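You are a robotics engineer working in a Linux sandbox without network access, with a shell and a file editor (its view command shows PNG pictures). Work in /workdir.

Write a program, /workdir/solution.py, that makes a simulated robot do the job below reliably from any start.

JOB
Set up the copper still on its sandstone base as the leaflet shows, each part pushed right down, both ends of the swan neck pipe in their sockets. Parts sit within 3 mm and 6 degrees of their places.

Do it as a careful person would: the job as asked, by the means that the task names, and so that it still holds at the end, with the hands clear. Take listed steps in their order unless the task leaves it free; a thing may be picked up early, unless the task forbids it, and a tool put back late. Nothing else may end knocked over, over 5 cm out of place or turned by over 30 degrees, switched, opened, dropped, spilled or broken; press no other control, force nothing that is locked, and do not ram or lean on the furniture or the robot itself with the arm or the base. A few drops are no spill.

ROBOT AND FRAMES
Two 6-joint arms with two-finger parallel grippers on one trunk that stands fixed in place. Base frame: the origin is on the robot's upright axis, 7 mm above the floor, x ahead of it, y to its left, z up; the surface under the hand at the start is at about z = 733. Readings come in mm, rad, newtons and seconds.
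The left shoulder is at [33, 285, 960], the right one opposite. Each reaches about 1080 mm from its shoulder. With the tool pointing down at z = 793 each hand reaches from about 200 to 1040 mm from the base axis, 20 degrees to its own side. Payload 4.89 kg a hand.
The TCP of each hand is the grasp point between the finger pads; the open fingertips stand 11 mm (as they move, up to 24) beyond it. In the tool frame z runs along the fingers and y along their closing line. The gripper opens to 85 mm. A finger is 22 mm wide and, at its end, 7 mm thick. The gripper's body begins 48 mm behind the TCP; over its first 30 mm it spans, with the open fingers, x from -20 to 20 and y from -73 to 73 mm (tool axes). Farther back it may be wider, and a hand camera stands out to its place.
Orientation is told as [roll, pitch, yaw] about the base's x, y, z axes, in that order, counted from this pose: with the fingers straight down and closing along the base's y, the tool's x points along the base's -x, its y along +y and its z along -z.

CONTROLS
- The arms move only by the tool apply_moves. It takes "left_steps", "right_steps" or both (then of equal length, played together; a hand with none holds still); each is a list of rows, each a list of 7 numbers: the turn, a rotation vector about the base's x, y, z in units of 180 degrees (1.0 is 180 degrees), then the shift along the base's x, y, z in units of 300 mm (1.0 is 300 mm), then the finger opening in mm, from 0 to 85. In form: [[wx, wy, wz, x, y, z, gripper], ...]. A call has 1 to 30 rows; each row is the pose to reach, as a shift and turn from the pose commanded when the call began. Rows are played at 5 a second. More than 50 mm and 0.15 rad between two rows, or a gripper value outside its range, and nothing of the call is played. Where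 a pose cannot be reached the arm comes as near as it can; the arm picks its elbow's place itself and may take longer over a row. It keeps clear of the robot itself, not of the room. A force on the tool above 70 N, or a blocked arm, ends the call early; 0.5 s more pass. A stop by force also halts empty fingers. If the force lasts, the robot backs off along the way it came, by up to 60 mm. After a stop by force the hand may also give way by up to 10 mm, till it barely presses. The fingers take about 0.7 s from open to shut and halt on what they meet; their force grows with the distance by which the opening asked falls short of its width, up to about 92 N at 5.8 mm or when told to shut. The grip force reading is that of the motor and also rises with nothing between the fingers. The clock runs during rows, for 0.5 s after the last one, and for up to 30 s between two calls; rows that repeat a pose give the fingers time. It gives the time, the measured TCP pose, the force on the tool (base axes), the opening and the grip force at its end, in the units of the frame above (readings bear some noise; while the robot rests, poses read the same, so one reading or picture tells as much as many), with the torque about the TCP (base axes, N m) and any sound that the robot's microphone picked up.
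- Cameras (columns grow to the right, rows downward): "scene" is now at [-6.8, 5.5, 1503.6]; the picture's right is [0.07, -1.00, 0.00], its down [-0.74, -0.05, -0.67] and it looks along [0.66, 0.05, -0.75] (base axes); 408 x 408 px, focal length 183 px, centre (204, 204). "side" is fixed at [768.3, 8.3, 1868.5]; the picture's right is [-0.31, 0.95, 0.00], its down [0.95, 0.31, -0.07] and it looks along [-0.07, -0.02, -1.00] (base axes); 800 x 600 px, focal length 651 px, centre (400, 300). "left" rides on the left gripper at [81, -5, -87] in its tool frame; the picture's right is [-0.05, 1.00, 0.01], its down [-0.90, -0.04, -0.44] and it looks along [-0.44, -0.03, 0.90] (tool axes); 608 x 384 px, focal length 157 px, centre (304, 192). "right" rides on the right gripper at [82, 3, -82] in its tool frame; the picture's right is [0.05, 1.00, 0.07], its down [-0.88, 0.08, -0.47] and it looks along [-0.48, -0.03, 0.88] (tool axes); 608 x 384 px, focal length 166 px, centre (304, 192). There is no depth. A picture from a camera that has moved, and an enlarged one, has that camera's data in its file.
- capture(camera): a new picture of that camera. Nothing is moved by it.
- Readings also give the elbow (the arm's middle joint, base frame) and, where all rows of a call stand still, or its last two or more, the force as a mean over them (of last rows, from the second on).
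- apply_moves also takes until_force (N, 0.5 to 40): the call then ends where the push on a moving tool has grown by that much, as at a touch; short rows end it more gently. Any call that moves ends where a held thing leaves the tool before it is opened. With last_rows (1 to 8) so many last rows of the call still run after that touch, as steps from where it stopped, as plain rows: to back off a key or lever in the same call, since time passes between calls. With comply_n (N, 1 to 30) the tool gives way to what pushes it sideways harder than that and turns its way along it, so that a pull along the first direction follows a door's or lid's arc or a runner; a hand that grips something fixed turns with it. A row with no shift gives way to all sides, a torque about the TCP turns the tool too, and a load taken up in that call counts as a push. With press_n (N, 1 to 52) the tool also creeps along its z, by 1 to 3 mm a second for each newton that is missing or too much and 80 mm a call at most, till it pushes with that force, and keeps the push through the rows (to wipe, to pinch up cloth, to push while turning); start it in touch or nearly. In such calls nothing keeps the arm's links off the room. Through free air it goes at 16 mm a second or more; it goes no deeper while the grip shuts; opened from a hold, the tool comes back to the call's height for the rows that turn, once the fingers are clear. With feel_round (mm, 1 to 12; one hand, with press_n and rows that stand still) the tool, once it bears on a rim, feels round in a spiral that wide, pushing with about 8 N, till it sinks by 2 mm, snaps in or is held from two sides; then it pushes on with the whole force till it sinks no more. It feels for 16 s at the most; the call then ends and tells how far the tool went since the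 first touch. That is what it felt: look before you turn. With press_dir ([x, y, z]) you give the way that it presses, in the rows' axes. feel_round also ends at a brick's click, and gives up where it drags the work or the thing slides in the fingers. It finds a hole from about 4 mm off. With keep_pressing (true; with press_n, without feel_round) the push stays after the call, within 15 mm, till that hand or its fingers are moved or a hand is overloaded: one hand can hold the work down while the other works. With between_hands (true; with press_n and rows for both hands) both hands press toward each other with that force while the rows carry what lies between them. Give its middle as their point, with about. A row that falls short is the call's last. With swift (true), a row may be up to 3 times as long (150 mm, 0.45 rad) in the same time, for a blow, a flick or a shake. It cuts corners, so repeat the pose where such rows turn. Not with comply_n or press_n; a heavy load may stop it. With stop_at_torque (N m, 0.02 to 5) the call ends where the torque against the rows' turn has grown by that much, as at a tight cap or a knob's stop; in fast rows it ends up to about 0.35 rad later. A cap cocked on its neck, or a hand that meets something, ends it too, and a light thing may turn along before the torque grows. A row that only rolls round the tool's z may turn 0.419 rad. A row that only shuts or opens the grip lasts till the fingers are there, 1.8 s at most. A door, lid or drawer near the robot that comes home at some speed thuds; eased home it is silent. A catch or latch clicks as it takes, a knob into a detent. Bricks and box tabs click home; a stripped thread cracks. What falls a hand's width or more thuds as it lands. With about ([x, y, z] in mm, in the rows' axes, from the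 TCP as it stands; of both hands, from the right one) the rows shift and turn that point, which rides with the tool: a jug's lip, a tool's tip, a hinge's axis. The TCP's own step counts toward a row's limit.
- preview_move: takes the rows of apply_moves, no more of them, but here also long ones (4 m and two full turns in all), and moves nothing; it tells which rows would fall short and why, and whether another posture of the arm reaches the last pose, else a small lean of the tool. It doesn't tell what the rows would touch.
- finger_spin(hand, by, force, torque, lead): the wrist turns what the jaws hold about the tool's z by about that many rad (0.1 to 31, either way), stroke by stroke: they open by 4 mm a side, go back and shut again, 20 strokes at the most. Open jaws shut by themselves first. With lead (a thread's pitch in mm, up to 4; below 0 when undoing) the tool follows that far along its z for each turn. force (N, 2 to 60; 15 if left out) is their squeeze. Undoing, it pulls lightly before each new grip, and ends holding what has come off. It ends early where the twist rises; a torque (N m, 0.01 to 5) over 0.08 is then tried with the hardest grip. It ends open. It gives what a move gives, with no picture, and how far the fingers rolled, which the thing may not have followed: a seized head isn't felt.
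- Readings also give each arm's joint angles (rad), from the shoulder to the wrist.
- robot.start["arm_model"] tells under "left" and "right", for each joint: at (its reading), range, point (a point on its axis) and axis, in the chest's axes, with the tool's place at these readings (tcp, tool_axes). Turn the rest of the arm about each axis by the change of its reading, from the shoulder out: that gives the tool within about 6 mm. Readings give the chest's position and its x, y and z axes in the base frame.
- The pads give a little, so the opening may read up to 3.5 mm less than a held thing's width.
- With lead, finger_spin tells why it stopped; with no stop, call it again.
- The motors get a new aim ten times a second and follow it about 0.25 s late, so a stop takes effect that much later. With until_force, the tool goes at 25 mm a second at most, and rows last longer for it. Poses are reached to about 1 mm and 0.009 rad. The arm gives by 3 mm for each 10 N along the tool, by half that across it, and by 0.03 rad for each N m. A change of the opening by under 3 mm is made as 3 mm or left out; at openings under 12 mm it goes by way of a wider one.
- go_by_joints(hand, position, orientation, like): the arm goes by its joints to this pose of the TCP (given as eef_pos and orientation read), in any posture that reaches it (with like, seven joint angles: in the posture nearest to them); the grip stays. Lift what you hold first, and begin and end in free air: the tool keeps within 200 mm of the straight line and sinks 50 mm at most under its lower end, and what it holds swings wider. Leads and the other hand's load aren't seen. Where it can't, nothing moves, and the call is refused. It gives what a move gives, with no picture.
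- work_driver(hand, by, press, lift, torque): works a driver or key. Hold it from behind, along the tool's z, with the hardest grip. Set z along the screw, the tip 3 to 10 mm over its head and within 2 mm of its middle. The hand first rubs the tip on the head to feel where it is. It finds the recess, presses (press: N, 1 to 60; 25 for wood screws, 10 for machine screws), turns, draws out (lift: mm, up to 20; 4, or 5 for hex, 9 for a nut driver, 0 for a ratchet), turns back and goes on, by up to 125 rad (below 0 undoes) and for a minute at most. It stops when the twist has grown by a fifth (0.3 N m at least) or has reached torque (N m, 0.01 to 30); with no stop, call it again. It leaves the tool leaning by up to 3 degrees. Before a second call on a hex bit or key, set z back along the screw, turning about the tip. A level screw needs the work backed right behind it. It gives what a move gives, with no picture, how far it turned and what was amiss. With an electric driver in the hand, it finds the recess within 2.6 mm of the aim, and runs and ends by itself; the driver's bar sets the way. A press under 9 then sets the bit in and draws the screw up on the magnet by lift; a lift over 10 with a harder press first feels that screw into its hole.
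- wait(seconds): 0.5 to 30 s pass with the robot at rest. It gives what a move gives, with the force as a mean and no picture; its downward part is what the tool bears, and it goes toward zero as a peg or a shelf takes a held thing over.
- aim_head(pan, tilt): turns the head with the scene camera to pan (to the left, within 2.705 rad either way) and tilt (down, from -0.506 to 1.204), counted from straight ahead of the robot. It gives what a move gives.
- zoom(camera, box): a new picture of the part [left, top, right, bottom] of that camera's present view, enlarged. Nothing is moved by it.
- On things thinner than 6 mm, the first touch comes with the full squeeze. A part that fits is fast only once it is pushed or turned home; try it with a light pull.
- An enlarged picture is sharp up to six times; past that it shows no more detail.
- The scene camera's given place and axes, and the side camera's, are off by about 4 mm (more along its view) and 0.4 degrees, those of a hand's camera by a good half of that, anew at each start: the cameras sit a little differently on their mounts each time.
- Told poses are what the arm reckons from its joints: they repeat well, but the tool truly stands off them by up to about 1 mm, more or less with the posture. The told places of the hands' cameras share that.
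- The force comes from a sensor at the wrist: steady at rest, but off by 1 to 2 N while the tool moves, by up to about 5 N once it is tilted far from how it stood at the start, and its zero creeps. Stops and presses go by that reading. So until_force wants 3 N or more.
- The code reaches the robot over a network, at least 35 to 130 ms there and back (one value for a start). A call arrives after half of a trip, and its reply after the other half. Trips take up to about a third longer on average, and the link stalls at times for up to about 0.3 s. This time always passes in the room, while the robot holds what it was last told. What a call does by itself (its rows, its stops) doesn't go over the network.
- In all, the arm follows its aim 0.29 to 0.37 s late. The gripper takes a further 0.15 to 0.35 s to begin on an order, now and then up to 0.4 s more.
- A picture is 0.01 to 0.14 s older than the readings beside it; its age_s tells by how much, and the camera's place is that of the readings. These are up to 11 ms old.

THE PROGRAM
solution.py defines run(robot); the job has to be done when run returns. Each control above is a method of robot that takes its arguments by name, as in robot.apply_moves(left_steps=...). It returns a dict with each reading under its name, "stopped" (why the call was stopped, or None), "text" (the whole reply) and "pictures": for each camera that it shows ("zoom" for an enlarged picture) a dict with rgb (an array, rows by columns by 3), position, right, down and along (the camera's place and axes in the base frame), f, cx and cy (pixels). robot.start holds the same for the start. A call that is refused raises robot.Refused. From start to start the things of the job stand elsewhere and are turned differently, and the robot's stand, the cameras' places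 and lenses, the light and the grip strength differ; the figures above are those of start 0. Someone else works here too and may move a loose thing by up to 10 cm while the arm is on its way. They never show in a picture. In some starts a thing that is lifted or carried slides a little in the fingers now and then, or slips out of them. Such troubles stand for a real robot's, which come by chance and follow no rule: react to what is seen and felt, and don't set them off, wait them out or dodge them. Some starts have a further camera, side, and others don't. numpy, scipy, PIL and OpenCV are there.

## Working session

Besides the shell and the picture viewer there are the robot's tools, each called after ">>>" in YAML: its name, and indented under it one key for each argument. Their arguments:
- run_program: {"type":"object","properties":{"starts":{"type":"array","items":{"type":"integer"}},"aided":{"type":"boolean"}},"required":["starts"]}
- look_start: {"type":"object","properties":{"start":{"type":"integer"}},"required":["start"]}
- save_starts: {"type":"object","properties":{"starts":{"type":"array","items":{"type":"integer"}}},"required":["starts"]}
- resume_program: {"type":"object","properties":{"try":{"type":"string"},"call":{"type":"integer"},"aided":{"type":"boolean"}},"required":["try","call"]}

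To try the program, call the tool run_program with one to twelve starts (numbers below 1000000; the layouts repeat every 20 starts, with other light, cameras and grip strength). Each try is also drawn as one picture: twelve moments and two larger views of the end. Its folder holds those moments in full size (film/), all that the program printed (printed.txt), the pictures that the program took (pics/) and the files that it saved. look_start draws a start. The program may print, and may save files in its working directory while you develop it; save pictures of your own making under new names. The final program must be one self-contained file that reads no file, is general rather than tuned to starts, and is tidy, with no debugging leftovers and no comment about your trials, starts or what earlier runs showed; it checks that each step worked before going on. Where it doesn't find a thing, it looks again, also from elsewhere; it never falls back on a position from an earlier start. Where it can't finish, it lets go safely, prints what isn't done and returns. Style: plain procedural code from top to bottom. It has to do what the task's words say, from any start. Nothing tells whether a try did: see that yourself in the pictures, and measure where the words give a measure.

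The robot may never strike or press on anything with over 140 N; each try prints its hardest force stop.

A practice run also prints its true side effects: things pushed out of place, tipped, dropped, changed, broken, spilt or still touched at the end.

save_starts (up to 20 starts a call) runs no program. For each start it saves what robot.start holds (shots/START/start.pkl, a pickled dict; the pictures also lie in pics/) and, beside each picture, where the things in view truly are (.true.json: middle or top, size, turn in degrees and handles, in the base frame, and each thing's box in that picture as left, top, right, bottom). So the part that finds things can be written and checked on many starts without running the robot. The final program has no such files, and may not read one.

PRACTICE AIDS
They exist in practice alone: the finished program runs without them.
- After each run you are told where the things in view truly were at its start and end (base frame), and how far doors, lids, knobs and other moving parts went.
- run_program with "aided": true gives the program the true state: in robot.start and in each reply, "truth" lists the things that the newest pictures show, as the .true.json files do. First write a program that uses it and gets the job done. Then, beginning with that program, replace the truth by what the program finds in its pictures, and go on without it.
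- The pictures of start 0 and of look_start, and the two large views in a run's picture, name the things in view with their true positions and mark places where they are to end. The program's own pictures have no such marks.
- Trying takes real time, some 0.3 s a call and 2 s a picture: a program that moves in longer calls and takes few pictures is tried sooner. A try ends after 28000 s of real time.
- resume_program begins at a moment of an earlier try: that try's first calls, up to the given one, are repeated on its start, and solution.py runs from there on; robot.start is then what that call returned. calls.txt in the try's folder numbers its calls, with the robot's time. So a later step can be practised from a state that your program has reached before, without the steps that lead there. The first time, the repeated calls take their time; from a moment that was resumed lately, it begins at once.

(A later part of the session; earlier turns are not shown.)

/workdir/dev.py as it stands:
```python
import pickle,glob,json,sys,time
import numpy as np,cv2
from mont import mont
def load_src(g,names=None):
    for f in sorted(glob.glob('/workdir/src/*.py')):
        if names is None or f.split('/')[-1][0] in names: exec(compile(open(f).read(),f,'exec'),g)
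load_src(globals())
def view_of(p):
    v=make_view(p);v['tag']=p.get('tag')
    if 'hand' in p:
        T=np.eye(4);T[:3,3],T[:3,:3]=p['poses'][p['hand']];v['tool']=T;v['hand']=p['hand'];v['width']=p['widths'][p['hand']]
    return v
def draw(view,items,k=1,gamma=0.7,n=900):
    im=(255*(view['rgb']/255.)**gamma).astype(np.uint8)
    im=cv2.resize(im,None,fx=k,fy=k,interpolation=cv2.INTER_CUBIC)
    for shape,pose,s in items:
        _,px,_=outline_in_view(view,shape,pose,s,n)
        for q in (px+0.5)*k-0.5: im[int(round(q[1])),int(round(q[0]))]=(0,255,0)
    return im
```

```bash
cd /workdir && cat hook.py; cat lg.py; cat src/d_fit.py src/e_find.py
```

```text
# ---- development hook
import pickle as _pk, time as _t, sys as _sys
_LOG=[];_J={};_T=[]
def _p(*a): _T.append(' '.join(str(x) for x in a))
def _wrap(name,after):
    f=globals()[name]
    def g(*a,**k):
        before={h:dict(v) for h,v in _J['job']['hands'].items()} if 'job' in _J else None
        r=f(*a,**k);after(r,before,*a,**k);return r
    globals()[name]=g
np.set_printoptions(precision=1,suppress=True,linewidth=200)
_wrap('begin',lambda r,b,*a:_J.update(job=r))
def _note(r,b,job,reply):
    _J['r']=reply
    if reply.get('stopped') and 'changed by as much' not in reply['stopped']: _p(reply['time_s'],'STOP',reply['stopped'][:80],[(h['tool'][:3,3],h['width'],h['holds']) for h in job['hands'].values()])
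    ex={k:v for k,v in reply.items() if k not in('text','truth','pictures','stopped','time_s','arm_model') and not k.startswith(('left_','right_','chest','head','stop')) and 'allow' not in k}
    if ex:_p(reply['time_s'],'EXTRA',ex)
_wrap('note',_note)
def _look(v,b,job,hand,*a):
    _LOG.append(dict(rgb=v['rgb'],pose=v['pose'],f=v['f'],centre=v['centre'],tool=v['tool'],width=hand['width'],hand=hand['name'],holds=hand['holds'],load=hand.get('load'),things=dict(job['things']),seated=list(job['seated']),fallen=set(job['fallen']),inh=job['pipe in holder'],table=job['table'],scale=job['scale'],t=_J['r']['time_s'],tag=_sys._getframe(2).f_code.co_name,part=_J.get('part')))
_wrap('look',_look)
def _head(p,b,job):
    v=make_view(p);_LOG.append(dict(rgb=v['rgb'],pose=v['pose'],f=v['f'],centre=v['centre'],things=dict(job['things']),seated=list(job['seated']),fallen=set(job['fallen']),inh=job['pipe in holder'],table=job['table'],scale=job['scale'],t=_J['r']['time_s'],tag='head',part=_J.get('part')))
_wrap('head_picture',_head)
def _search(r,b,view,shape,poses,scale,*a,**k):
    fr=_sys._getframe(2).f_code.co_name
    if fr!='find':_p('   ',len(_LOG)-1,fr,[n for n in SHAPES if SHAPES[n] is shape][0],f'{r[0]:.2f}',*(((r[1]-poses[len(poses)//2])[:3,3],f'{r[2]/_J["job"]["scale"]:.3f}') if r[1] is not None else ()))
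_wrap('search',_search)
def _track(r,b,view,shape,pose,scale,*a,**k):
    fr=_sys._getframe(2).f_code.co_name
    if fr!='<genexpr>':_p('   ',len(_LOG)-1,fr,'T',[n for n in SHAPES if SHAPES[n] is shape][0],f'{r[0]:.2f}',(r[1]-pose)[:3,3],f'{r[2]/_J["job"]["scale"]:.3f}')
_wrap('track',_track)
_wrap('find',lambda r,b,view,shape,*a,**k:_p('   ',len(_LOG)-1,'FIND',[n for n in SHAPES if SHAPES[n] is shape][0],f'{r[0]:.2f}',*((r[1][:3,3],f'{np.degrees(tilt_of(r[1])):.0f}') if r[1] is not None else ())))
_wrap('adjust',lambda r,b,job,hand,*a:_p('adjust',f'{r[0]:.2f}',r[1][:3,3],f'yaw {np.degrees(yaw_of(r[1])):.1f} len {r[2]*270:.1f}',(r[3]-hand['mount'])[:3,3]))
def _load(r,b,job,hand,view):
    a=b[hand['name']]['load'];_p('    load change',(hand['load']-a)[:3,3],np.degrees(turn_between(a,hand['load'])),'w',hand['width'])
_wrap('check_load',_load)
_wrap('lower',lambda r,b,job,hand,h,force,st:_p('    lower',force,r,'z',hand['tool'][2,3],'dev',(hand['tool']-hand['aim'])[:3,3],_J['r'][hand['name']+'_force']))
_wrap('push_home',lambda r,b,job,hand,goal,*a:_p('    HIGH',hand['holds'],f'{r:.1f}',_J['r']['time_s']))
_wrap('best_grip',lambda r,b,job,name,*a:(_J.update(part=name),_p(_J['r']['time_s'],'GRIP',name,r[0]['name'],r[1][:3,3],f'yaw {np.degrees(yaw_of(r[1])):.0f} lean {np.degrees(np.arcsin(r[1][2,0])):.0f}')))
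def _hcu(v,b,job,hand,*a):
    _look(dict(v,tool=hand['tool']),b,job,hand);_LOG[-1]['tag']='headclose'
_wrap('head_close_up',_hcu)
_wrap('check_roll',lambda r,b,job,hand:_p('    ROLL',np.degrees(turn_between(b[hand['name']]['load'],hand['load']))))
_wrap('stir',lambda r,b,job,hand,f:_p('    STIR',f,(hand['tool']-b[hand['name']]['tool'])[:3,3]))
_install=install;_S=[]
def install(job,name):
    import copy
    _S.append((_J['r']['time_s'],name,copy.deepcopy(dict(job,robot=None,head=None,hands={n:dict(h,lens=None) for n,h in job['hands'].items()}))));_J['part']=name
    return _install(job,name)
def _restore(robot,run,name,k=0):
    robot.start['pictures']={n:robot.capture(camera=n)['pictures'][n] for n in('left','right','scene')}
    job=begin(robot);st=[s for s in _pk.load(open(f'/workdir/runs/{run}/states.pkl','rb')) if s[1]==name][k][2]
    for n,h in st['hands'].items():h['lens']=job['hands'][n]['lens']
    for h in st['hands'].values():h.setdefault('failed',[])
    job.update(st,robot=robot,head=job['head'],seated=set(st['seated']));job['fallen']|=job['seated'];return job
_wrap('ease',lambda r,b,job,hand,goal,*a:_p('    ease dev',(hand['tool']-goal)[:3,3]))
_run=run;_print=print
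def print(*a):_p('!!',_J['r']['time_s'],*a);_print(_J['r']['time_s'],_J.get('part'),*[str(x)[:75] for x in a])
def run(robot):
    try:_run(robot)
    finally:
        _pk.dump(_LOG,open('log.pkl','wb'));_pk.dump(_S,open('states.pkl','wb'));open('trace.txt','w').write('\n'.join(_T)+'\n');_print('cpu',round(_t.process_time()))
from dev import *
np.set_printoptions(precision=2,suppress=True,linewidth=170)
def load(run):
    d=glob.glob(f'/workdir/runs/{run}')[0];return pickle.load(open(d+'/log.pkl','rb'))
def V(e):
    P=e['pose'];v=make_view(dict(rgb=e['rgb'],position=P[:3,3],right=P[:3,0],down=P[:3,1],along=P[:3,2],f=e['f'],cx=e['centre'][0]+.5,cy=e['centre'][1]+.5))
    if 'tool' in e:v['tool']=e['tool'];v['cover']=apply(e['tool'],finger_faces(e['width']))
    return v
def J(e):
    return {'things':dict(e['things']),'seated':list(e['seated']),'table':e['table'],'scale':e['scale'],'pipe in holder':e.get('inh',True),'fallen':set(e.get('fallen',()))}
def show(e,outl=True,k=1):
    th=dict(e['things'])
    if e.get('holds'):th[e['holds']]=(e['tool']@e['load'],th[e['holds']][1])
    v=V(e);im=(255*(v['rgb']/255.)**0.7).astype(np.uint8);im=cv2.resize(im,None,fx=k,fy=k,interpolation=cv2.INTER_CUBIC)
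    for n in th if outl else []:
        _,px,_=outline_in_view(covered({'things':th},v,n),SHAPES[n],*th[n],500)
        for q in (px+0.5)*k-0.5: im[int(round(q[1])),int(round(q[0]))]=(0,255,0)
    return im
if __name__=='__main__':
    ims=[]
    for a in sys.argv[3:]:
        r,ids=a.split(':');L=load(r)
        ims+=[show(L[int(i.rstrip('n'))],not i.endswith('n')) for i in ids.split(',')]
    mont(ims,int(sys.argv[1]),'/tmp/a.png',int(sys.argv[2]))

# ---------------------------------------------------------------- outlines and their fit to edges

def project(view, points):
    local = (points - view["pose"][:3, 3]) @ view["pose"][:3, :3]
    return view["centre"] + view["f"] * local[..., :2] / np.maximum(local[..., 2:], 1.0)


def in_picture(view, pixels, margin=2):
    return ((pixels > margin) & (pixels < np.array(view["rgb"].shape[1::-1]) - 1 - margin)).all(-1)


def sample(image, pixels):
    pixels = pixels.astype(np.float32)
    return cv2.remap(image, pixels[..., 0], pixels[..., 1], cv2.INTER_LINEAR, borderMode=cv2.BORDER_REPLICATE)


def hidden(points, faces, eye, slack=1.5):
    """Which points lie more than slack behind one of the triangles, as seen from eye."""
    corners = faces - eye
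    corners = corners[np.linalg.det(corners) < -1e-3]
    rays = (points - eye).astype(np.float32)
    mix = np.linalg.inv(corners).astype(np.float32)
    a, b, c = (mix[:, :, k] @ rays.T for k in range(3))
    behind = a + b + c > 1 + slack / np.linalg.norm(rays, axis=1)
    return (behind & (a > 0) & (b > 0) & (c > 0)).any(0)


def outline(shape, eye, count):
    """Evenly spread points, with their directions, on the edges that show from eye (in the shape's frame)."""
    ends = shape["ends"]
    facing = np.einsum("efk,ek->ef", shape["normals"], eye - ends[:, 0]) > 0
    ends = ends[(facing[:, 0] != facing[:, 1]) | (facing[:, 0] & shape["sharp"])]
    lengths = np.linalg.norm(unit(ends[:, 1] - eye) - unit(ends[:, 0] - eye), axis=1)
    total = np.cumsum(lengths)
    marks = (np.arange(count) + 0.5) * total[-1] / count
    index = np.searchsorted(total, marks)
    runs = ends[index, 1] - ends[index, 0]
    points = ends[index, 1] - runs * ((total[index] - marks) / lengths[index])[:, None]
    shown = ~hidden(points, shape["faces"], eye)
    return points[shown], unit(runs[shown])


def outline_in_view(view, shape, pose, scale, count):
    """The outline's points in the base frame, their pixels and their normals in the picture."""
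    eye = view["pose"][:3, 3]
    points, ways = outline(shape, apply(np.linalg.inv(pose), eye) / scale, count)
    points, ways = apply(pose, points * scale), ways @ pose[:3, :3].T
    pixels = project(view, points)
    across = unit(project(view, points + 0.1 * ways) - pixels)[:, ::-1] * [1, -1]
    shown = in_picture(view, pixels) & ~hidden(points, view["cover"], eye)
    return points[shown], pixels[shown], across[shown]


def nearest_edges(view, pixels, across, reach):
    """For each pixel, the offset along its normal to the likeliest edge within reach, and that edge's strength."""
    steps = np.arange(-np.ceil(2.5 * reach) - 2, np.ceil(2.5 * reach) + 2.1, 0.5)
    lines = pixels[:, None] + steps[:, None] * across[:, None]
    along = (across[:, ::-1] * [1, -1])[:, None]
    profile = np.mean([sample(view["smooth"], lines + k * along) for k in (-1.5, 0, 1.5)], axis=0)
    slope = np.linalg.norm(profile[:, 2:] - profile[:, :-2], axis=2)
    before, here, after = slope[:, :-2], slope[:, 1:-1], slope[:, 2:]
    offsets = steps[2:-2] + 0.25 * (after - before) / np.maximum(2 * here - before - after, 1e-6)
    peaks = here * ((here >= before) & (here > after) & (here > view["grain"]))
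    best = (np.arange(len(pixels)), np.argmax(peaks ** 0.7 * np.exp(-0.5 * (offsets / reach) ** 2), axis=1))
    return np.where(peaks[best] > 0, offsets[best], 0), peaks[best]


def edge_equations(view, shape, pose, scale, reach_mm, count):
    """Outline points, how their offsets (mm) grow with their motion, the offsets, and weights."""
    points, pixels, across = outline_in_view(view, shape, pose, scale, count)
    if len(points) < 10:
        return np.zeros((0, 3)), np.zeros((0, 3)), np.zeros(0), np.zeros(0)
    local = (points - view["pose"][:3, 3]) @ view["pose"][:3, :3]
    pixel_mm = local[:, 2] / view["f"]
    reach = np.clip(reach_mm / np.median(pixel_mm), 1.0, 16.0)
    offsets, strength = nearest_edges(view, pixels, across, reach)
    gradient = np.c_[across, -(across * local[:, :2]).sum(1) / local[:, 2]] @ view["pose"][:3, :3].T
    weights = strength / (strength + view["grain"]) / (1 + (offsets / reach) ** 2) ** 2 / (reach * pixel_mm) ** 2
    return points, gradient, offsets * pixel_mm, weights


def motion_rows(pose, points, gradient):
    """How the offsets change as the points shift along, turn about and grow from the axes of pose."""
    points, gradient = apply(np.linalg.inv(pose), points), gradient @ pose[:3, :3]
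    return np.c_[gradient, np.cross(points, gradient), (points * gradient).sum(1)]


def fit(view, shape, pose, scale, freedom, reach_mm, frame=None):
    """Draws a pose and scale onto the nearest edges.

    freedom tells how far they may be off: along and about the axes of frame (else the shape's own), and in scale.
    """
    frame = pose if frame is None else frame
    in_frame = np.linalg.inv(frame) @ pose
    stiffness = 1 / (np.array(freedom, float) + 1e-6) ** 2
    gone = np.zeros(7)
    for reach in list(np.geomspace(max(reach_mm, 0.6), 0.5, 7)) + [0.4]:
        points, gradient, offsets, weights = edge_equations(view, shape, frame @ in_frame, scale, reach, 300)
        rows = motion_rows(frame, points, gradient)
        step = np.linalg.solve(np.diag(stiffness) + rows.T @ (rows * weights[:, None]),
                               rows.T @ (weights * offsets) - stiffness * gone)
        gone += step
        frame, scale = nudge(frame, step[:3], step[3:6]), scale * (1 + step[6])
    return frame @ in_frame, scale

# ---------------------------------------------------------------- finding things in a picture

# Hue (degrees), saturation, and brightness as a share of the table's: each from, to.
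COLOURS = {
    "stone": (5, 44, 0.33, 0.70, 0.85, 99), "wood": (12, 44, 0.33, 0.74, 0.45, 2.2),
    "paper": (-40, 100, -1, 0.38, 1.05, 99), "copper": (-10, 33, 0.57, 2, 0.15, 99),
    "brass": (28, 72, 0.50, 2, 0.20, 99), "blue": (203, 245, 0.44, 2, 0.15, 2.5),
    "iron": (-99, 999, -1, 2, -1, 0.42), "sleeve": (0, 45, 0.20, 0.72, 0.20, 1.0),
}

# How far a pose may be off, as fit takes it.
STANDING = (20, 20, 0, 0, 0, 0.3, 0.003)
ANY_SIZE = (30, 30, 0, 0, 0, 0.3, 0.05)
CLOSE_UP = (2, 2, 0, 0, 0, 0.03, 0.01)
IN_SEAT = (3, 3, 0.3, 0.02, 0.02, 0.03, 0)
IN_HAND = (8, 0.5, 8, 0, 0.2, 0.003, 0)
ROLLING = (20, 20, 20, 0.05, 0.01, 0.01, 0)
ASKEW_IN_HAND = (8, 1, 8, 0.05, 0.2, 0.02, 0)
ANY_POSE = (20, 20, 20, 0.1, 0.1, 0.1, 0)

# Matches that need no second thought, that count in a search, and that confirm a pose already known.
SURE, LIKELY, FAINT = 0.8, 0.6, 0.33
SIZES = (0.93, 1.0, 1.07)


def make_view(picture):
    """A picture with its camera's pose and the maps that searches and fits work on."""
    pose = make_pose(picture["position"])
    pose[:3, :3] = Rotation.from_matrix(np.c_[picture["right"], picture["down"], picture["along"]]).as_matrix()
    smooth = cv2.GaussianBlur(picture["rgb"].astype(np.float32), (0, 0), 0.7)
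    gx, gy = cv2.Sobel(smooth, -1, 1, 0) / 8, cv2.Sobel(smooth, -1, 0, 1) / 8
    xx, yy, xy = (gx * gx).sum(2), (gy * gy).sum(2), (gx * gy).sum(2)
    grain = max(1.5, 1.5 * float(np.sqrt(np.median(xx + yy))))
    edges = np.dstack([xx - yy, 2 * xy]) / (xx + yy + (2.5 * grain) ** 2)[..., None]
    hsv = cv2.cvtColor(smooth, cv2.COLOR_RGB2HSV)
    hsv[..., 0] = (hsv[..., 0] + 60) % 360 - 60
    table = ((abs(hsv[..., 0] - 160) < 85) | (hsv[..., 1] < 0.15)) & (hsv[..., 2] > 50)
    hsv[..., 2] /= np.median(hsv[..., 2][table]) if table.mean() > 0.05 else 90
    return {"rgb": picture["rgb"], "pose": pose, "f": picture["f"], "smooth": smooth, "grain": grain,
            "centre": np.array([picture["cx"], picture["cy"]]) - 0.5, "edges": edges, "hsv": hsv,
            "table": table.astype(np.float32), "cover": np.zeros((0, 3, 3))}


def likeness(hsv, colour):
    """From 0 to 1, how well each pixel has one of the COLOURS."""
    low, high = np.array(COLOURS[colour], np.float32).reshape(3, 2).T
    like = np.clip(0.5 + np.minimum(hsv - low, high - hsv) / np.float32([8, 0.1, 0.15]), 0, 1).prod(-1)
    glint = (colour in ("copper", "brass")) & (hsv[..., 2] > 1.6) & (hsv[..., 0] < 75)
    return np.maximum(like, np.float32(0.6) * glint)


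def extent(shape):
    """The middle of a shape and half its size along its axes."""
    low, high = shape["faces"].min((0, 1)), shape["faces"].max((0, 1))
    return (low + high) / 2, (high - low) / 2


def agreement(edges, pixels, across):
    """From -1 to 1, how well the picture's edges at these pixels lie at right angles to across."""
    found = sample(edges, pixels)
    return found[..., 0] * (across[:, 0] ** 2 - across[:, 1] ** 2) + found[..., 1] * 2 * across.prod(1)


def match(view, shape, pose, scale):
    """From 0 to 1, how well the picture shows this shape at this pose, by its edges and its colours."""
    _, pixels, across = outline_in_view(view, shape, pose, scale, 300)
    if len(pixels) < 25:
        return 0.0
    near = pixels + np.array([-1, 0, 1])[:, None, None] * across
    edges = np.clip((agreement(view["edges"], near, across).max(0) - 0.25) / 0.45, 0, 1).mean()
    eye, faces = view["pose"][:3, 3], apply(pose, shape["faces"] * scale)
    spots, index = scatter(faces, np.maximum(-np.linalg.det(faces - eye), 0), 150)
    pixels = project(view, spots)
    shown = in_picture(view, pixels) & ~hidden(spots, np.r_[faces, view["cover"]], eye)
    if not shown.any():
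        return 0.0
    hsv = view["hsv"][tuple(pixels[shown, ::-1].round().astype(int).T)]
    wanted = shape["colours"][index][shown]
    share = sum(likeness(hsv[wanted == colour], colour).sum() for colour in set(wanted)) / len(wanted)
    return float(edges * min(1.0, 0.4 + share))


def best_of(findings):
    return max(findings, key=lambda finding: finding[0], default=(0.0, None, None))


def track(view, shape, pose, scale, freedom, reach_mm, frame=None):
    """Fits a pose that is nearly right. Gives a finding: match, pose and scale."""
    pose, scale = fit(view, shape, pose, scale, freedom, reach_mm, frame)
    return match(view, shape, pose, scale), pose, scale


def search(view, shape, poses, scale, span, step, freedom, tool=None):
    """Tries the poses, shifted by up to span over the table or between a tool's fingers, and fits the best few."""
    marks = np.arange(-np.ceil(span / step), np.ceil(span / step) + 1) * step
    axes = np.eye(3)[:2] if tool is None else tool[:3, [0, 2]].T
    shifts = np.stack(np.meshgrid(marks, marks), -1).reshape(-1, 2) @ axes
    depth = max(apply(np.linalg.inv(view["pose"]) @ poses[0], extent(shape)[0] * scale)[2], 50)
    edges = cv2.GaussianBlur(view["edges"], (0, 0), max(0.6 * step * view["f"] / depth, 0.5))
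    tried = []
    for pose in poses:
        points, _, across = outline_in_view(view, shape, pose, scale, 160)
        if len(points) >= 15:
            pixels = project(view, points + shifts[:, None])
            scores = (agreement(edges, pixels, across) * in_picture(view, pixels)).sum(1) / (len(points) + 20)
            tried.append((-scores.max(), len(tried), make_pose(shifts[scores.argmax()]) @ pose))
    return best_of(track(view, shape, pose, scale, freedom, step, tool) for _, _, pose in sorted(tried)[:6])


def colour_spots(view, colour, middle, span, radius, count):
    """The likeliest places, level with middle and within span of it, of a patch of colour with this radius."""
    step = max(radius / 6, 3.0)
    marks = np.arange(-span - 2 * radius, span + 2 * radius, step)
    places = middle + np.stack(np.meshgrid(marks, marks, [0.0]), -1)[:, :, 0]
    pixels = project(view, places)
    free = np.ones(view["rgb"].shape[:2], np.uint8)
    for corners in np.clip(project(view, view["cover"]), -9999, 9999).astype(np.int32):
        cv2.fillConvexPoly(free, corners, 0)
    patch = sample(likeness(view["hsv"], colour) * free, pixels) * in_picture(view, pixels)
    patch = cv2.GaussianBlur(patch, (0, 0), 0.8 * radius / step) * (radius / step) ** 2 / 4
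    xx, yy, xy = (cv2.Sobel(patch, -1, *order) for order in ((2, 0), (0, 2), (1, 1)))
    blob = -(xx + yy) / 2 - np.hypot((xx - yy) / 2, xy)
    peaks = (blob == cv2.dilate(blob, np.ones((7, 7)))) & (blob > 0.03)
    peaks &= np.linalg.norm(places - middle, axis=-1) <= span
    on_table = cv2.GaussianBlur(sample(view["table"], pixels) * in_picture(view, pixels), (0, 0), 1.5 * radius / step)
    return places[peaks][np.argsort(-(blob * (0.02 + on_table ** 2))[peaks])[:count]]


def find(view, shape, poses, scale, span, freedom, count=8, taken=()):
    """Looks for a shape in any of these poses, with its middle within span of the first one's and off those taken."""
    middle, half = (scale * value for value in extent(shape))
    radius = np.sqrt(np.prod(np.sort(half)[1:]))
    best = best_of([])
    for spot in colour_spots(view, shape["colours"][0], apply(poses[0], middle), span, radius, count):
        there = [make_pose((spot - apply(pose, middle)) * [1, 1, 0]) @ pose for pose in poses]
        found = search(view, shape, there, scale, 0.7 * half.max(), half.max() / 16, freedom)
        if found[0] > best[0] and all(np.linalg.norm(apply(found[1], middle) - other) > 25 for other in taken):
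            best = found
        if best[0] > SURE:
            break
    return best
```

```bash
cd /workdir && cat src/b_mesh.py src/c_shapes.py src/f_room.py; grep -n "cooler" runs/016_start141/trace.txt | head -50
```

```text
# ---------------------------------------------------------------- shapes

def loft(rings):
    """Triangles that join a row of closed rings of points."""
    a, d = rings[:-1], rings[1:]
    b, c = np.roll(a, -1, axis=1), np.roll(d, -1, axis=1)
    return np.concatenate([np.stack([a, b, c], 2), np.stack([a, c, d], 2)]).reshape(-1, 3, 3)


def lathe(profile, x=0.0, y=0.0, sides=36):
    """A round body from (radius, height) pairs: out along the foot, up the outside, down the inside."""
    a = np.arange(sides) * 2 * np.pi / sides
    return loft(np.array([np.c_[x + r * np.cos(a), y + r * np.sin(a), np.full(sides, z)] for r, z in profile]))


def block(profile, x=0.0, y=0.0):
    """A square body from (half length, half width, height) rows, ordered as for lathe."""
    return loft(np.array([[(x + a, y - b, z), (x + a, y + b, z), (x - a, y + b, z), (x - a, y - b, z)]
                          for a, b, z in profile], float))


def box(x, y, half_x, half_y, low, high):
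    return block([(0, 0, low), (half_x, half_y, low), (half_x, half_y, high), (0, 0, high)], x, y)


def tube(path, radius, sides=16):
    """A closed tube along (x, z) points."""
    path = np.insert(np.array(path, float), 1, 0, axis=1)
    runs = unit(np.diff(path, axis=0))
    ways = unit(np.r_[runs[:1], runs] + np.r_[runs, runs[-1:]])
    a = np.arange(sides)[:, None] * 2 * np.pi / sides
    rings = [p + radius * (np.cos(a) * [0, 1, 0] + np.sin(a) * np.cross(w, [0, 1, 0])) for p, w in zip(path, ways)]
    return loft(np.array([path[0] + 0 * a] + rings + [path[-1] + 0 * a]))


def scatter(faces, weights, count):
    """Points spread over the triangles by their weights, and the triangle of each."""
    total = np.cumsum(weights)
    index = np.searchsorted(total, (np.arange(count) + 0.5) * total[-1] / count)
    return np.einsum("nc,nck->nk", np.random.default_rng(0).dirichlet([1, 1, 1], count), faces[index]), index


def make_shape(*pieces):
    """Joins (colour, triangles) pieces and lists their ridges, each with the normals of its two faces."""
    faces, colours, ends, normals = [], [], [], []
    for colour, triangles in pieces:
        cross = np.cross(triangles[:, 1] - triangles[:, 0], triangles[:, 2] - triangles[:, 0])
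        real = np.linalg.norm(cross, axis=1) > 1e-6
        faces.append(triangles[real])
        colours += [colour] * int(real.sum())
        seen = {}
        for corners, normal in zip(triangles[real].round(6).tolist(), unit(cross[real])):
            for a, b in zip(corners, corners[1:] + corners[:1]):
                other = seen.pop((*b, *a), None)
                if other is None:
                    seen[(*a, *b)] = normal
                elif np.cross(normal, other) @ unit(np.subtract(b, a)) > 0.004:
                    ends.append((a, b))
                    normals.append((normal, other))
    faces, normals = np.concatenate(faces), np.array(normals)
    areas = np.linalg.norm(np.cross(faces[:, 1] - faces[:, 0], faces[:, 2] - faces[:, 0]), axis=1) / 2
    return {"faces": faces, "colours": np.array(colours), "ends": np.array(ends), "normals": normals,
            "sharp": (normals[:, 0] * normals[:, 1]).sum(1) < 0.73,
            "spots": scatter(faces, areas, int(min(areas.sum() / 14, 5000)))[0]}


def ring(inner, outer, low, high, x=0.0, y=0.0):
    return lathe([(inner, low), (outer, low), (outer, high), (inner, high), (inner, low)], x, y)


def bend(x, z, radius, start, end):
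    return [(x + radius * np.cos(a), z + radius * np.sin(a)) for a in np.radians(np.linspace(start, end, 6))]


SHAPES = {
    "base": make_shape(
        ("stone", box(0, 0, 135, 74.8, 0, 18.4)),
        ("brass", ring(20.8, 25.3, 20, 26, x=-70)),
        ("brass", ring(22.8, 25.2, 20, 26, x=75)),
        ("iron", block([(0, 0, 20), (8.8, 8.8, 20), (8.8, 8.8, 87.7), (5.8, 5.8, 87.7), (5.8, 5.8, 118),
                        (0, 0, 118)], 75, 48))),
    "burner": make_shape(
        ("brass", lathe([(0, 1), (19, 1), (19, 22.2), (7, 27), (6, 33.2), (3, 33.2), (3, 40.2), (0, 40.2)]))),
    "stove": make_shape(("iron", lathe([(27.3, 0.3), (29.8, 0.3), (29.8, 56.2), (28, 56.2), (27.3, 0.3)]))),
    "pot": make_shape(
        ("copper", lathe([(0, 0), (26.3, 0), (26.3, 6), (30.5, 6), (33, 8), (37.5, 14), (41, 22), (42, 27),
                          (40.7, 33), (37.2, 40), (30.5, 47), (24.5, 52.2), (24.5, 73.8), (22.2, 73.8),
                          (22.2, 8), (0, 8)]))),
    "column": make_shape(
        ("brass", lathe([(0, 0), (20.6, 0), (20.6, 9), (24.6, 9), (24.6, 39.9), (22.4, 39.9), (21.5, 12),
                          (18, 3), (0, 3)]))),
    "dome": make_shape(
        ("copper", lathe([(0, 0), (20.6, 0), (20.6, 9), (25.3, 9), (27.3, 13), (28.5, 17), (29.1, 21), (29, 25),
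                          (28.3, 29), (26.1, 33), (22.6, 37), (16.5, 41), (8.8, 46), (8.5, 58.1), (6.7, 58.1),
                          (5.3, 46), (0, 46)]))),
    "flask": make_shape(
        ("blue", lathe([(0, 1), (21, 1), (21, 36.3), (11, 48), (11, 60.2), (7.8, 60.2), (7.8, 4), (0, 4)]))),
    "bracket": make_shape(
        ("iron", ring(18.8, 27.1, 0, 7.1, x=-48)),
        ("iron", block([(6.5, 6.5, 0), (10.9, 10.9, 0), (10.9, 10.9, 23.6), (6.5, 6.5, 23.6), (6.5, 6.5, 0)])),
        ("iron", box(-16.5, 0, 5.6, 7, 0, 7.1))),
    "cooler": make_shape(
        ("copper", lathe([(0, 0), (18, 0), (18, 10.3), (26, 10.3), (26, 72), (23, 75), (8.5, 75), (8.5, 87),
                          (6.7, 87), (5.3, 75), (0, 75)])),
        ("brass", ring(25, 26.7, 17, 20)),
        ("brass", ring(25, 26.7, 64.6, 67.4))),
    "pipe": make_shape(
        ("copper", tube([(-72.5, 52)] + bend(-61.2, 79, 11.3, 180, 82.7) + bend(61.2, 63.4, 11.3, 82.7, 0)
                        + [(72.5, 0)], 4.4)),
        ("sleeve", tube([(-26.5, 86), (26.9, 79.2)], 8))),
    "holder": make_shape(
        ("wood", box(0, 0, 95, 30, 0, 12)),
        ("wood", box(-72.5, 0, 13.5, 13.5, 12, 78)),
        ("wood", box(72.5, 0, 13.5, 13.5, 12, 26))),
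    "leaflet": make_shape(
        ("paper", block([(0, 0, 0), (212, 97, 0), (212, 1, 269), (0, 0, 269)]))),
}


# The parts in the leaflet's order. Each has its place on the base, its yaw against the base (None if it is round),
# how deep it goes in, how high over its foot the fingertips end, its width there, the tilts (degrees) at which
# it may lie when it has fallen over, and the mouths that take it (each a thing and a point of that).
FIELDS = ("place", "yaw", "depth", "tips", "width", "tilts", "mouths")
PARTS = {name: dict(zip(FIELDS, values)) for name, *values in (
    ("burner", (-70, 0, 20), None, 6, 10, 38, (90, 130), {"base": (-70, 0, 26)}),
    ("stove", (-70, 0, 20), None, 24, 29, 60, (90,), {"base": (-70, 0, 26)}),
    ("pot", (-70, 0, 70), None, 6, 55, 49, (70, 90, 110, 180), {"stove": (0, 0, 56)}),
    ("column", (-70, 0, 135), None, 9, 15, 49, (90, 180), {"pot": (0, 0, 74)}),
    ("dome", (-70, 0, 166), None, 9, 8, 58, (70, 90, 110, 125), {"column": (0, 0, 40)}),
    ("flask", (75, 0, 20), None, 6, 17, 42, (90,), {"base": (75, 0, 26)}),
    ("bracket", (75, 48, 88), np.pi / 2, 30, 4, 22, (90, 195), {"base": (75, 48, 118)}),
    ("cooler", (75, 0, 85), None, 10, 43, 52, (90,), {"bracket": (-48, 0, 7)}),
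    ("pipe", (2.5, 0, 160), 0.0, 12, 65, 16, (87, -87), {"dome": (0, 0, 58), "cooler": (0, 0, 87)}),
)}


# ---------------------------------------------------------------- reach and room

def finger_reach(opening):
    """How far the fingertips stand beyond the TCP."""
    return 24.5 - 13.5 * (max(opening, 0) / 85) ** 2.4


def shoulder_of(hand):
    return np.array([60.0, 420.0 * hand["side"], 960.0])


def posture(hand, tool):
    """At a tool pose: how far the arm is stretched, its wrist's roll, and balls (x, y, z, radius) along its links."""
    shoulder, flange = shoulder_of(hand), apply(tool, [0, 0, -242])
    x, y, _ = flange - shoulder
    heading = np.arctan2(y, x) + hand["side"] * np.arcsin(134 / max(np.hypot(x, y), 134))
    left = np.array([-np.sin(heading), np.cos(heading), 0.0])
    outward, link = hand["side"] * left, unit(np.cross(tool[:3, 2], left))
    wrist = flange - 100 * link + 127 * outward
    stretch, way = np.linalg.norm(wrist - shoulder), unit(wrist - shoulder)
    along = min((425 ** 2 - 392 ** 2 + stretch ** 2) / (2 * stretch), 425)
    elbow = shoulder + along * way + np.sqrt(425 ** 2 - along ** 2) * np.cross(way, left)
    links = [(shoulder - 138 * outward, elbow - 138 * outward, 62, 7), (elbow, wrist, 50, 9),
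             (wrist + 30 * outward, wrist - 127 * outward, 45, 5), (flange - 130 * link, flange, 43, 5)]
    balls = np.concatenate([np.linspace([*a, radius], [*b, radius], count) for a, b, radius, count in links])
    return stretch, np.arctan2(-link @ tool[:3, 1], -link @ tool[:3, 0]), balls


def strain(hand, tool):
    """Zero where the arm is at ease at a tool pose, growing toward its limits, and infinite past them."""
    stretch, roll, _ = posture(hand, tool)
    if not 190 < stretch < 808 or abs(roll) > 2.93:
        return np.inf
    return (max(stretch - 750, 280 - stretch, 0) / 45) ** 2 + (max(abs(roll) - 2.3, 0) / 0.6) ** 2


def robot_balls(hand, tool, opening):
    """Balls that fill the fingers, the gripper, its camera and the arm."""
    tip, pad, knuckle = finger_reach(opening), opening / 2, 19 + 0.42 * opening
    finger = np.array([(x, pad + 4, tip - z, 4.5) for x in (-7, 0, 7) for z in (4.5, 13, 22)]
                      + [(0, pad + 7, tip - 33, 11), (0, pad + 12, tip - 47, 16), (0, knuckle, -58, 20),
                         (0, knuckle, -80, 21), (0, 14, -70, 22)])
    body = [(0, 0, -110, 45), (0, 0, -150, 45), (0, 0, -195, 45), (86, 0, -98, 33), (58, 0, -120, 28)]
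    balls = np.r_[finger, finger * [1, -1, 1, 1], body]
    return np.r_[np.c_[apply(tool, balls[:, :3]), balls[:, 3]], posture(hand, tool)[2]]


def spots_of(job, name):
    pose, scale = job["things"][name]
    return apply(pose, SHAPES[name]["spots"] * scale)


def obstacles(job, without):
    return cKDTree(np.concatenate([np.zeros((1, 3))] + [spots_of(job, n) for n in job["things"] if n != without]))


def gaps(job, room, balls):
    """The room between each ball and the nearest obstacle or the table."""
    nearest = room.query(balls[:, :3], distance_upper_bound=140)[0]
    return np.minimum(nearest, balls[:, 2] - job["table"]) - balls[:, 3]


def crowding(job, room, hand, tool, opening):
    """Near zero where the arm can come straight down to a tool pose with room to spare, infinite where it can't."""
    balls = robot_balls(hand, tool, opening)
    free = np.min([gaps(job, room, balls + [0, 0, height, 0]) for height in (0, 25, 60)], axis=0)
    if (free < 0.15 * balls[:, 3]).any():
        return np.inf
    return (np.exp(-free / (3 + 0.3 * balls[:, 3])) * np.minimum(balls[:, 3] / 5, 4)).sum()


def clear_height(job, room, hand, tool):
    """The lowest height of the TCP, from that of the tool pose up, at which the arm and its load are well clear."""
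    balls = robot_balls(hand, tool, max(hand["width"], hand["opening"]))
    if hand["holds"]:
        load = apply(tool @ hand["load"], SHAPES[hand["holds"]]["spots"][::10] * job["scale"])
        balls = np.r_[balls, np.c_[load, np.full(len(load), 3)]]
    for lift in range(300, -1, -15):
        if gaps(job, room, balls + [0, 0, lift, 0]).min() < 26:
            return tool[2, 3] + lift + 15
    return tool[2, 3]


def line(start, goal, step=45, spin=0.0, timing=1.0):
    """Poses that lead straight from start to goal. Of the turn, spin is made about the upright; timing delays it."""
    rest = turn_between(start, make_pose([0, 0, 0], -spin) @ goal)
    fine = np.linspace(0, 1, 400)
    gone, turned = (fine, fine ** timing) if timing >= 1 else (fine ** (1 / timing), fine)
    rows = np.cumsum(np.maximum(np.diff(gone, prepend=0) * (distance(start, goal) + 1e-6) / step,
                                np.diff(turned, prepend=0) * (abs(spin) + np.linalg.norm(rest)) / 0.14))
    poses = []
    for mark in np.linspace(0, rows[-1], int(np.ceil(rows[-1])) + 1)[1:]:
        share = np.interp(mark, rows, turned)
        pose = make_pose(start[:3, 3] + np.interp(mark, rows, gone) * (goal - start)[:3, 3], share * spin)
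        pose[:3, :3] = pose[:3, :3] @ turn(share * rest) @ start[:3, :3]
        poses.append(pose)
    return poses


def route(job, hand, goal):
    """Poses that lead over all obstacles to goal, or as low over it as is clear, turning as the wrist allows."""
    start = hand["aim"]
    spin = wrap(yaw_of(goal) - yaw_of(start))
    spin += 2 * np.pi * round((posture(hand, goal)[1] - posture(hand, start)[1] - spin) / (2 * np.pi))
    ways = [[start] + line(start, goal, 45, spin, timing) for timing in (1, 4, 0.25)]
    way = min(ways, key=lambda poses: max(790, *(posture(hand, pose)[0] for pose in poses)))
    room = obstacles(job, hand["holds"])
    heights = np.array([clear_height(job, room, hand, pose) for pose in way])
    end = at_height(goal, heights[-1])
    heights = np.max([heights, np.r_[heights[1:], 0], np.r_[0, heights[:-1]]], axis=0)
    heights = np.minimum(np.maximum.accumulate(heights), np.maximum.accumulate(heights[::-1])[::-1])
    corners = [start] + [at_height(pose, height) for pose, height in zip(way, heights)] + [end]
    return [pose for a, b in zip(corners, corners[1:]) if not np.allclose(a, b) for pose in line(a, b, 49)] or [end]
27:    8 FIND cooler 0.82 [510.6 -98.4 745. ] 0
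184:    39 refind T cooler 0.82 [-2.1  0.4 -0. ] 1.001
245:    48 refind T cooler 0.73 [ 2.2 -0.6 -0. ] 1.001
246:    48 refind cooler 0.74 [ 2.1 -0.6 -0. ] 1.001
267:364.9 GRIP cooler left [510.7 -98.7 806.4] yaw -2 lean 0
268:    53 refind T cooler 0.57 [-0.6  0.1  0. ] 1.002
269:    53 refind cooler 0.57 [-0.6  0.1  0. ] 1.002
270:    53 FIND cooler 0.59 [510.1 -98.6 745. ] 0
271:!! 368.0 Trouble: the cooler is not where it was.
273:    54 FIND cooler 0.82 [510.3 -98.9 745. ] 0
274:372.6 GRIP cooler right [510.3 -98.9 806.4] yaw 62 lean -0
275:    55 refind T cooler 0.48 [-0.7  0.8 -0. ] 1.001
276:    55 refind cooler 0.48 [-0.7  0.8 -0. ] 1.001
277:    55 FIND cooler 0.48 [509.6 -98.  745. ] 0
278:!! 377.9 Trouble: the cooler is not where it was.
280:    56 FIND cooler 0.83 [510.3 -98.9 745. ] 0
281:381.8 GRIP cooler right [510.3 -98.9 806.4] yaw 61 lean -0
282:    57 refind T cooler 0.45 [-0.3  0.3 -0. ] 1.002
283:    57 refind cooler 0.45 [-0.3  0.3 -0. ] 1.002
284:    57 FIND cooler 0.47 [510.  -98.6 745. ] 0
285:!! 387.3 Trouble: the cooler is not where it was.
287:    58 FIND cooler 0.83 [510.3 -98.9 745. ] 0
288:391.1 GRIP cooler right [510.3 -98.9 806.4] yaw 60 lean -0
289:    59 refind T cooler 0.46 [-0.5  0.5 -0. ] 1.002
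290:    59 refind cooler 0.46 [-0.5  0.5 -0. ] 1.002
291:    59 FIND cooler 0.45 [509.7 -98.4 745. ] 0
292:!! 396.5 Trouble: the cooler is not where it was.
294:    60 FIND cooler 0.82 [510.3 -98.9 745. ] 0
295:400.3 GRIP cooler right [510.3 -98.9 806.4] yaw 62 lean -0
296:    61 refind T cooler 0.45 [-0.6  0.5 -0. ] 1.001
297:    61 refind cooler 0.45 [-0.6  0.5 -0. ] 1.001
298:    61 FIND cooler 0.47 [509.6 -98.3 745. ] 0
299:!! 405.8 Trouble: the cooler is not where it was.
301:    62 FIND cooler 0.82 [510.2 -98.9 745. ] 0
302:409.6 GRIP cooler right [510.2 -98.9 806.4] yaw 60 lean -0
303:    63 refind T cooler 0.46 [-0.4  0.8 -0. ] 1.002
304:    63 refind cooler 0.46 [-0.4  0.8 -0. ] 1.002
305:    63 FIND cooler 0.47 [509.8 -98.1 745. ] 0
306:!! 415.0 Trouble: the cooler is not where it was.
308:    64 FIND cooler 0.82 [510.2 -98.9 745. ] 0
309:418.8 GRIP cooler right [510.2 -98.9 806.4] yaw 60 lean -0
310:    65 refind T cooler 0.45 [-0.4  0.9 -0. ] 1.002
311:    65 refind cooler 0.45 [-0.4  0.9 -0. ] 1.002
312:    65 FIND cooler 0.45 [509.8 -98.  745. ] 0
313:!! 424.3 Trouble: the cooler is not where it was.
315:    66 FIND cooler 0.81 [510.3 -98.9 745. ] 0
316:428.1 GRIP cooler right [510.3 -98.9 806.4] yaw 64 lean -0
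317:    67 refind T cooler 0.45 [-0.5  0.8 -0. ] 1.002
318:    67 refind cooler 0.45 [-0.5  0.8 -0. ] 1.002
319:    67 FIND cooler 0.44 [509.8 -98.1 745. ] 0
```

```bash
cd /workdir && grep -n "cooler" runs/016_start143/trace.txt | head -20;  grep -n "bracket" runs/016_start144/trace.txt | head -20; grep -n "bracket" runs/016_start151/trace.txt | head -20; grep -n -B8 '!!' runs/016_start151/trace.txt | head -12;  grep -n -B8 '!!' runs/016_start140/trace.txt | head -12; python3 lg.py 2 1400 016_start141:53,53n,55,55n
```

```text
26:    8 FIND cooler 0.94 [ 502.8 -285.8  747. ] 0
228:267.6 GRIP cooler right [ 502.8 -285.8  812.3] yaw -12 lean -0
229:    47 refind T cooler 0.55 [ 0.6 -1.4  0. ] 1.001
230:    47 refind cooler 0.55 [ 0.6 -1.4  0. ] 1.001
231:    47 FIND cooler 0.55 [ 503.4 -287.2  747. ] 0
232:!! 270.6 Trouble: the cooler is not where it was.
234:    48 FIND cooler 0.94 [ 503.4 -285.6  747. ] 0
235:273.4 GRIP cooler right [ 503.4 -285.6  812.3] yaw 40 lean -0
236:    49 refind T cooler 0.56 [ 0.2 -1.3  0. ] 1.002
237:    49 refind cooler 0.57 [ 0.2 -1.4 -0. ] 1.002
238:    49 FIND cooler 0.59 [ 503.5 -286.9  747. ] 0
239:!! 277.0 Trouble: the cooler is not where it was.
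241:    50 FIND cooler 0.94 [ 503.4 -285.6  747. ] 0
242:279.9 GRIP cooler right [ 503.4 -285.6  812.3] yaw 40 lean -0
243:    51 refind T cooler 0.58 [ 0.3 -1.4  0. ] 1.002
244:    51 refind cooler 0.57 [ 0.2 -1.4 -0. ] 1.002
245:    51 FIND cooler 0.59 [ 503.6 -287.1  747. ] 0
246:!! 283.5 Trouble: the cooler is not where it was.
248:    52 FIND cooler 0.93 [ 503.4 -285.7  747. ] 0
249:286.2 GRIP cooler right [ 503.4 -285.7  812.3] yaw 38 lean -0
31:    8 FIND bracket 0.80 [ 940.7 -109.2  738.5] 0
138:    29 refind T bracket 0.62 [-2.9  0.6 -0. ] 0.998
139:    29 refind bracket 0.61 [-3.   0.5 -0. ] 0.998
204:239.9 GRIP bracket right [ 935.  -106.3  768.2] yaw -40 lean -14
205:    42 refind T bracket 0.30 [1.2 0.2 0. ] 1.000
206:    42 refind bracket 0.30 [ 1.2  0.2 -0. ] 1.000
207:    42 FIND bracket 0.30 [ 939.  -108.4  738.5] 0
208:!! 244.7 Trouble: the bracket is not where it was.
210:    43 FIND bracket 0.82 [ 940.6 -109.6  738.5] 0
211:250.7 GRIP bracket right [ 937.8 -107.2  768.2] yaw -40 lean -14
212:    44 refind T bracket 0.31 [-1.6  0.9 -0. ] 0.999
213:    44 refind bracket 0.31 [-1.6  0.9 -0. ] 0.999
214:    44 FIND bracket 0.31 [ 939.  -108.7  738.5] 0
215:!! 256.6 Trouble: the bracket is not where it was.
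217:    45 FIND bracket 0.82 [ 940.7 -109.5  738.5] 0
218:262.6 GRIP bracket right [ 937.8 -107.1  768.2] yaw -40 lean -14
219:    46 refind T bracket 0.28 [-1.7  1.1 -0. ] 1.000
220:    46 refind bracket 0.28 [-1.7  1.1  0. ] 1.000
221:    46 FIND bracket 0.27 [ 939.  -108.4  738.5] 0
222:!! 268.6 Trouble: the bracket is not where it was.
34:    8 FIND bracket 0.85 [639.1 293.3 743.8] 0
41:    9 refind T bracket 0.88 [ 1.5  0.6 -0. ] 1.000
91:    19 refind T bracket 0.07 [ 1.3 -0.7 -0. ] 1.000
92:    19 refind bracket 0.12 [ 5.  13.7  0. ] 1.000
200:253.5 GRIP bracket left [643.4 296.3 773.9] yaw -139 lean -14
201:    41 refind T bracket 0.14 [ 0.6 -0.7 -0. ] 1.000
202:    41 refind bracket 0.13 [ -8.4 -10.1   0. ] 1.000
203:    41 FIND bracket 0.54 [567.1 214.2 743.8] 0
204:!! 262.5 Trouble: the bracket is not where it was.
206:    42 FIND bracket 0.72 [634.1 290.4 743.8] 0
207:268.4 GRIP bracket left [637.  292.6 773.9] yaw -142 lean -14
208:    43 refind T bracket 0.11 [-0.4 -0.7 -0. ] 1.000
209:    43 refind bracket 0.12 [ 0.4 -8.2 -0. ] 1.000
210:    43 FIND bracket 0.59 [548.7 242.1 743.8] 0
211:!! 281.1 Trouble: the bracket is not where it was.
213:    44 FIND bracket 0.71 [634.1 290.4 743.8] 0
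214:287.0 GRIP bracket left [637.  292.7 773.9] yaw -142 lean -14
215:    45 refind T bracket 0.11 [ 1.5 -1.  -0. ] 1.000
216:    45 refind bracket 0.15 [-0.4 -7.7  0. ] 1.000
217:    45 FIND bracket 0.59 [548.3 243.2 743.8] 0
111-    lower 15 True z 894.4 dev [ 0.3 -0.3  0. ] [0.2, -0.4, 0.2]
112-    HIGH pot -0.9 141.6
113-    23 check_seated T pot 0.95 [-0.1 -0.   0. ] 1.000
114-    23 check_seated pot 0.95 [ 0.7 -0.3  0. ] 1.000
115-145.0 GRIP column right [ 785.8 -116.2  780. ] yaw -92 lean -0
116-    24 refind T column 0.60 [ 0.3 -0.2  0. ] 1.001
117-    24 refind column 0.60 [ 0.3 -0.2  0. ] 1.001
118-    24 FIND column 0.59 [ 786.1 -116.4  743.8] 0
119:!! 153.1 Trouble: the column is not where it was.
--
196-    lower 15 True z 805.1 dev [0.7 0.4 0. ] [-0.5, -0.1, 1.4]
197-    HIGH flask 0.3 249.9
145-    ease dev [ 0.1  0.2 -0.4]
146-    31 check_load T dome 0.85 [ 0.5  0.4 -0.3] 1.002
147-    31 check_load dome 0.86 [-6.2 -9.5 17.1] 1.002
148-    31 check_load dome 0.85 [0.6 0.2 0.4] 1.002
149-    load change [-0.6 -0.2  0.3] [ 0.  -0.1  0. ] w 56.8
150-    31 refind T base 0.95 [-0.4  0.3  0. ] 1.000
151-    31 check_seated T column 0.95 [ 1.8  0.9 -0.4] 1.000
152-    31 check_seated column 0.95 [ 2.9  1.  -0.4] 1.000
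153:!! 195.1 Trouble: the column doesn't show in its seat.
--
305-    62 check_roll pipe 0.76 [10.5  0.3 -3.8] 1.000
306-    ROLL [-1.8  0.   0.2]
```

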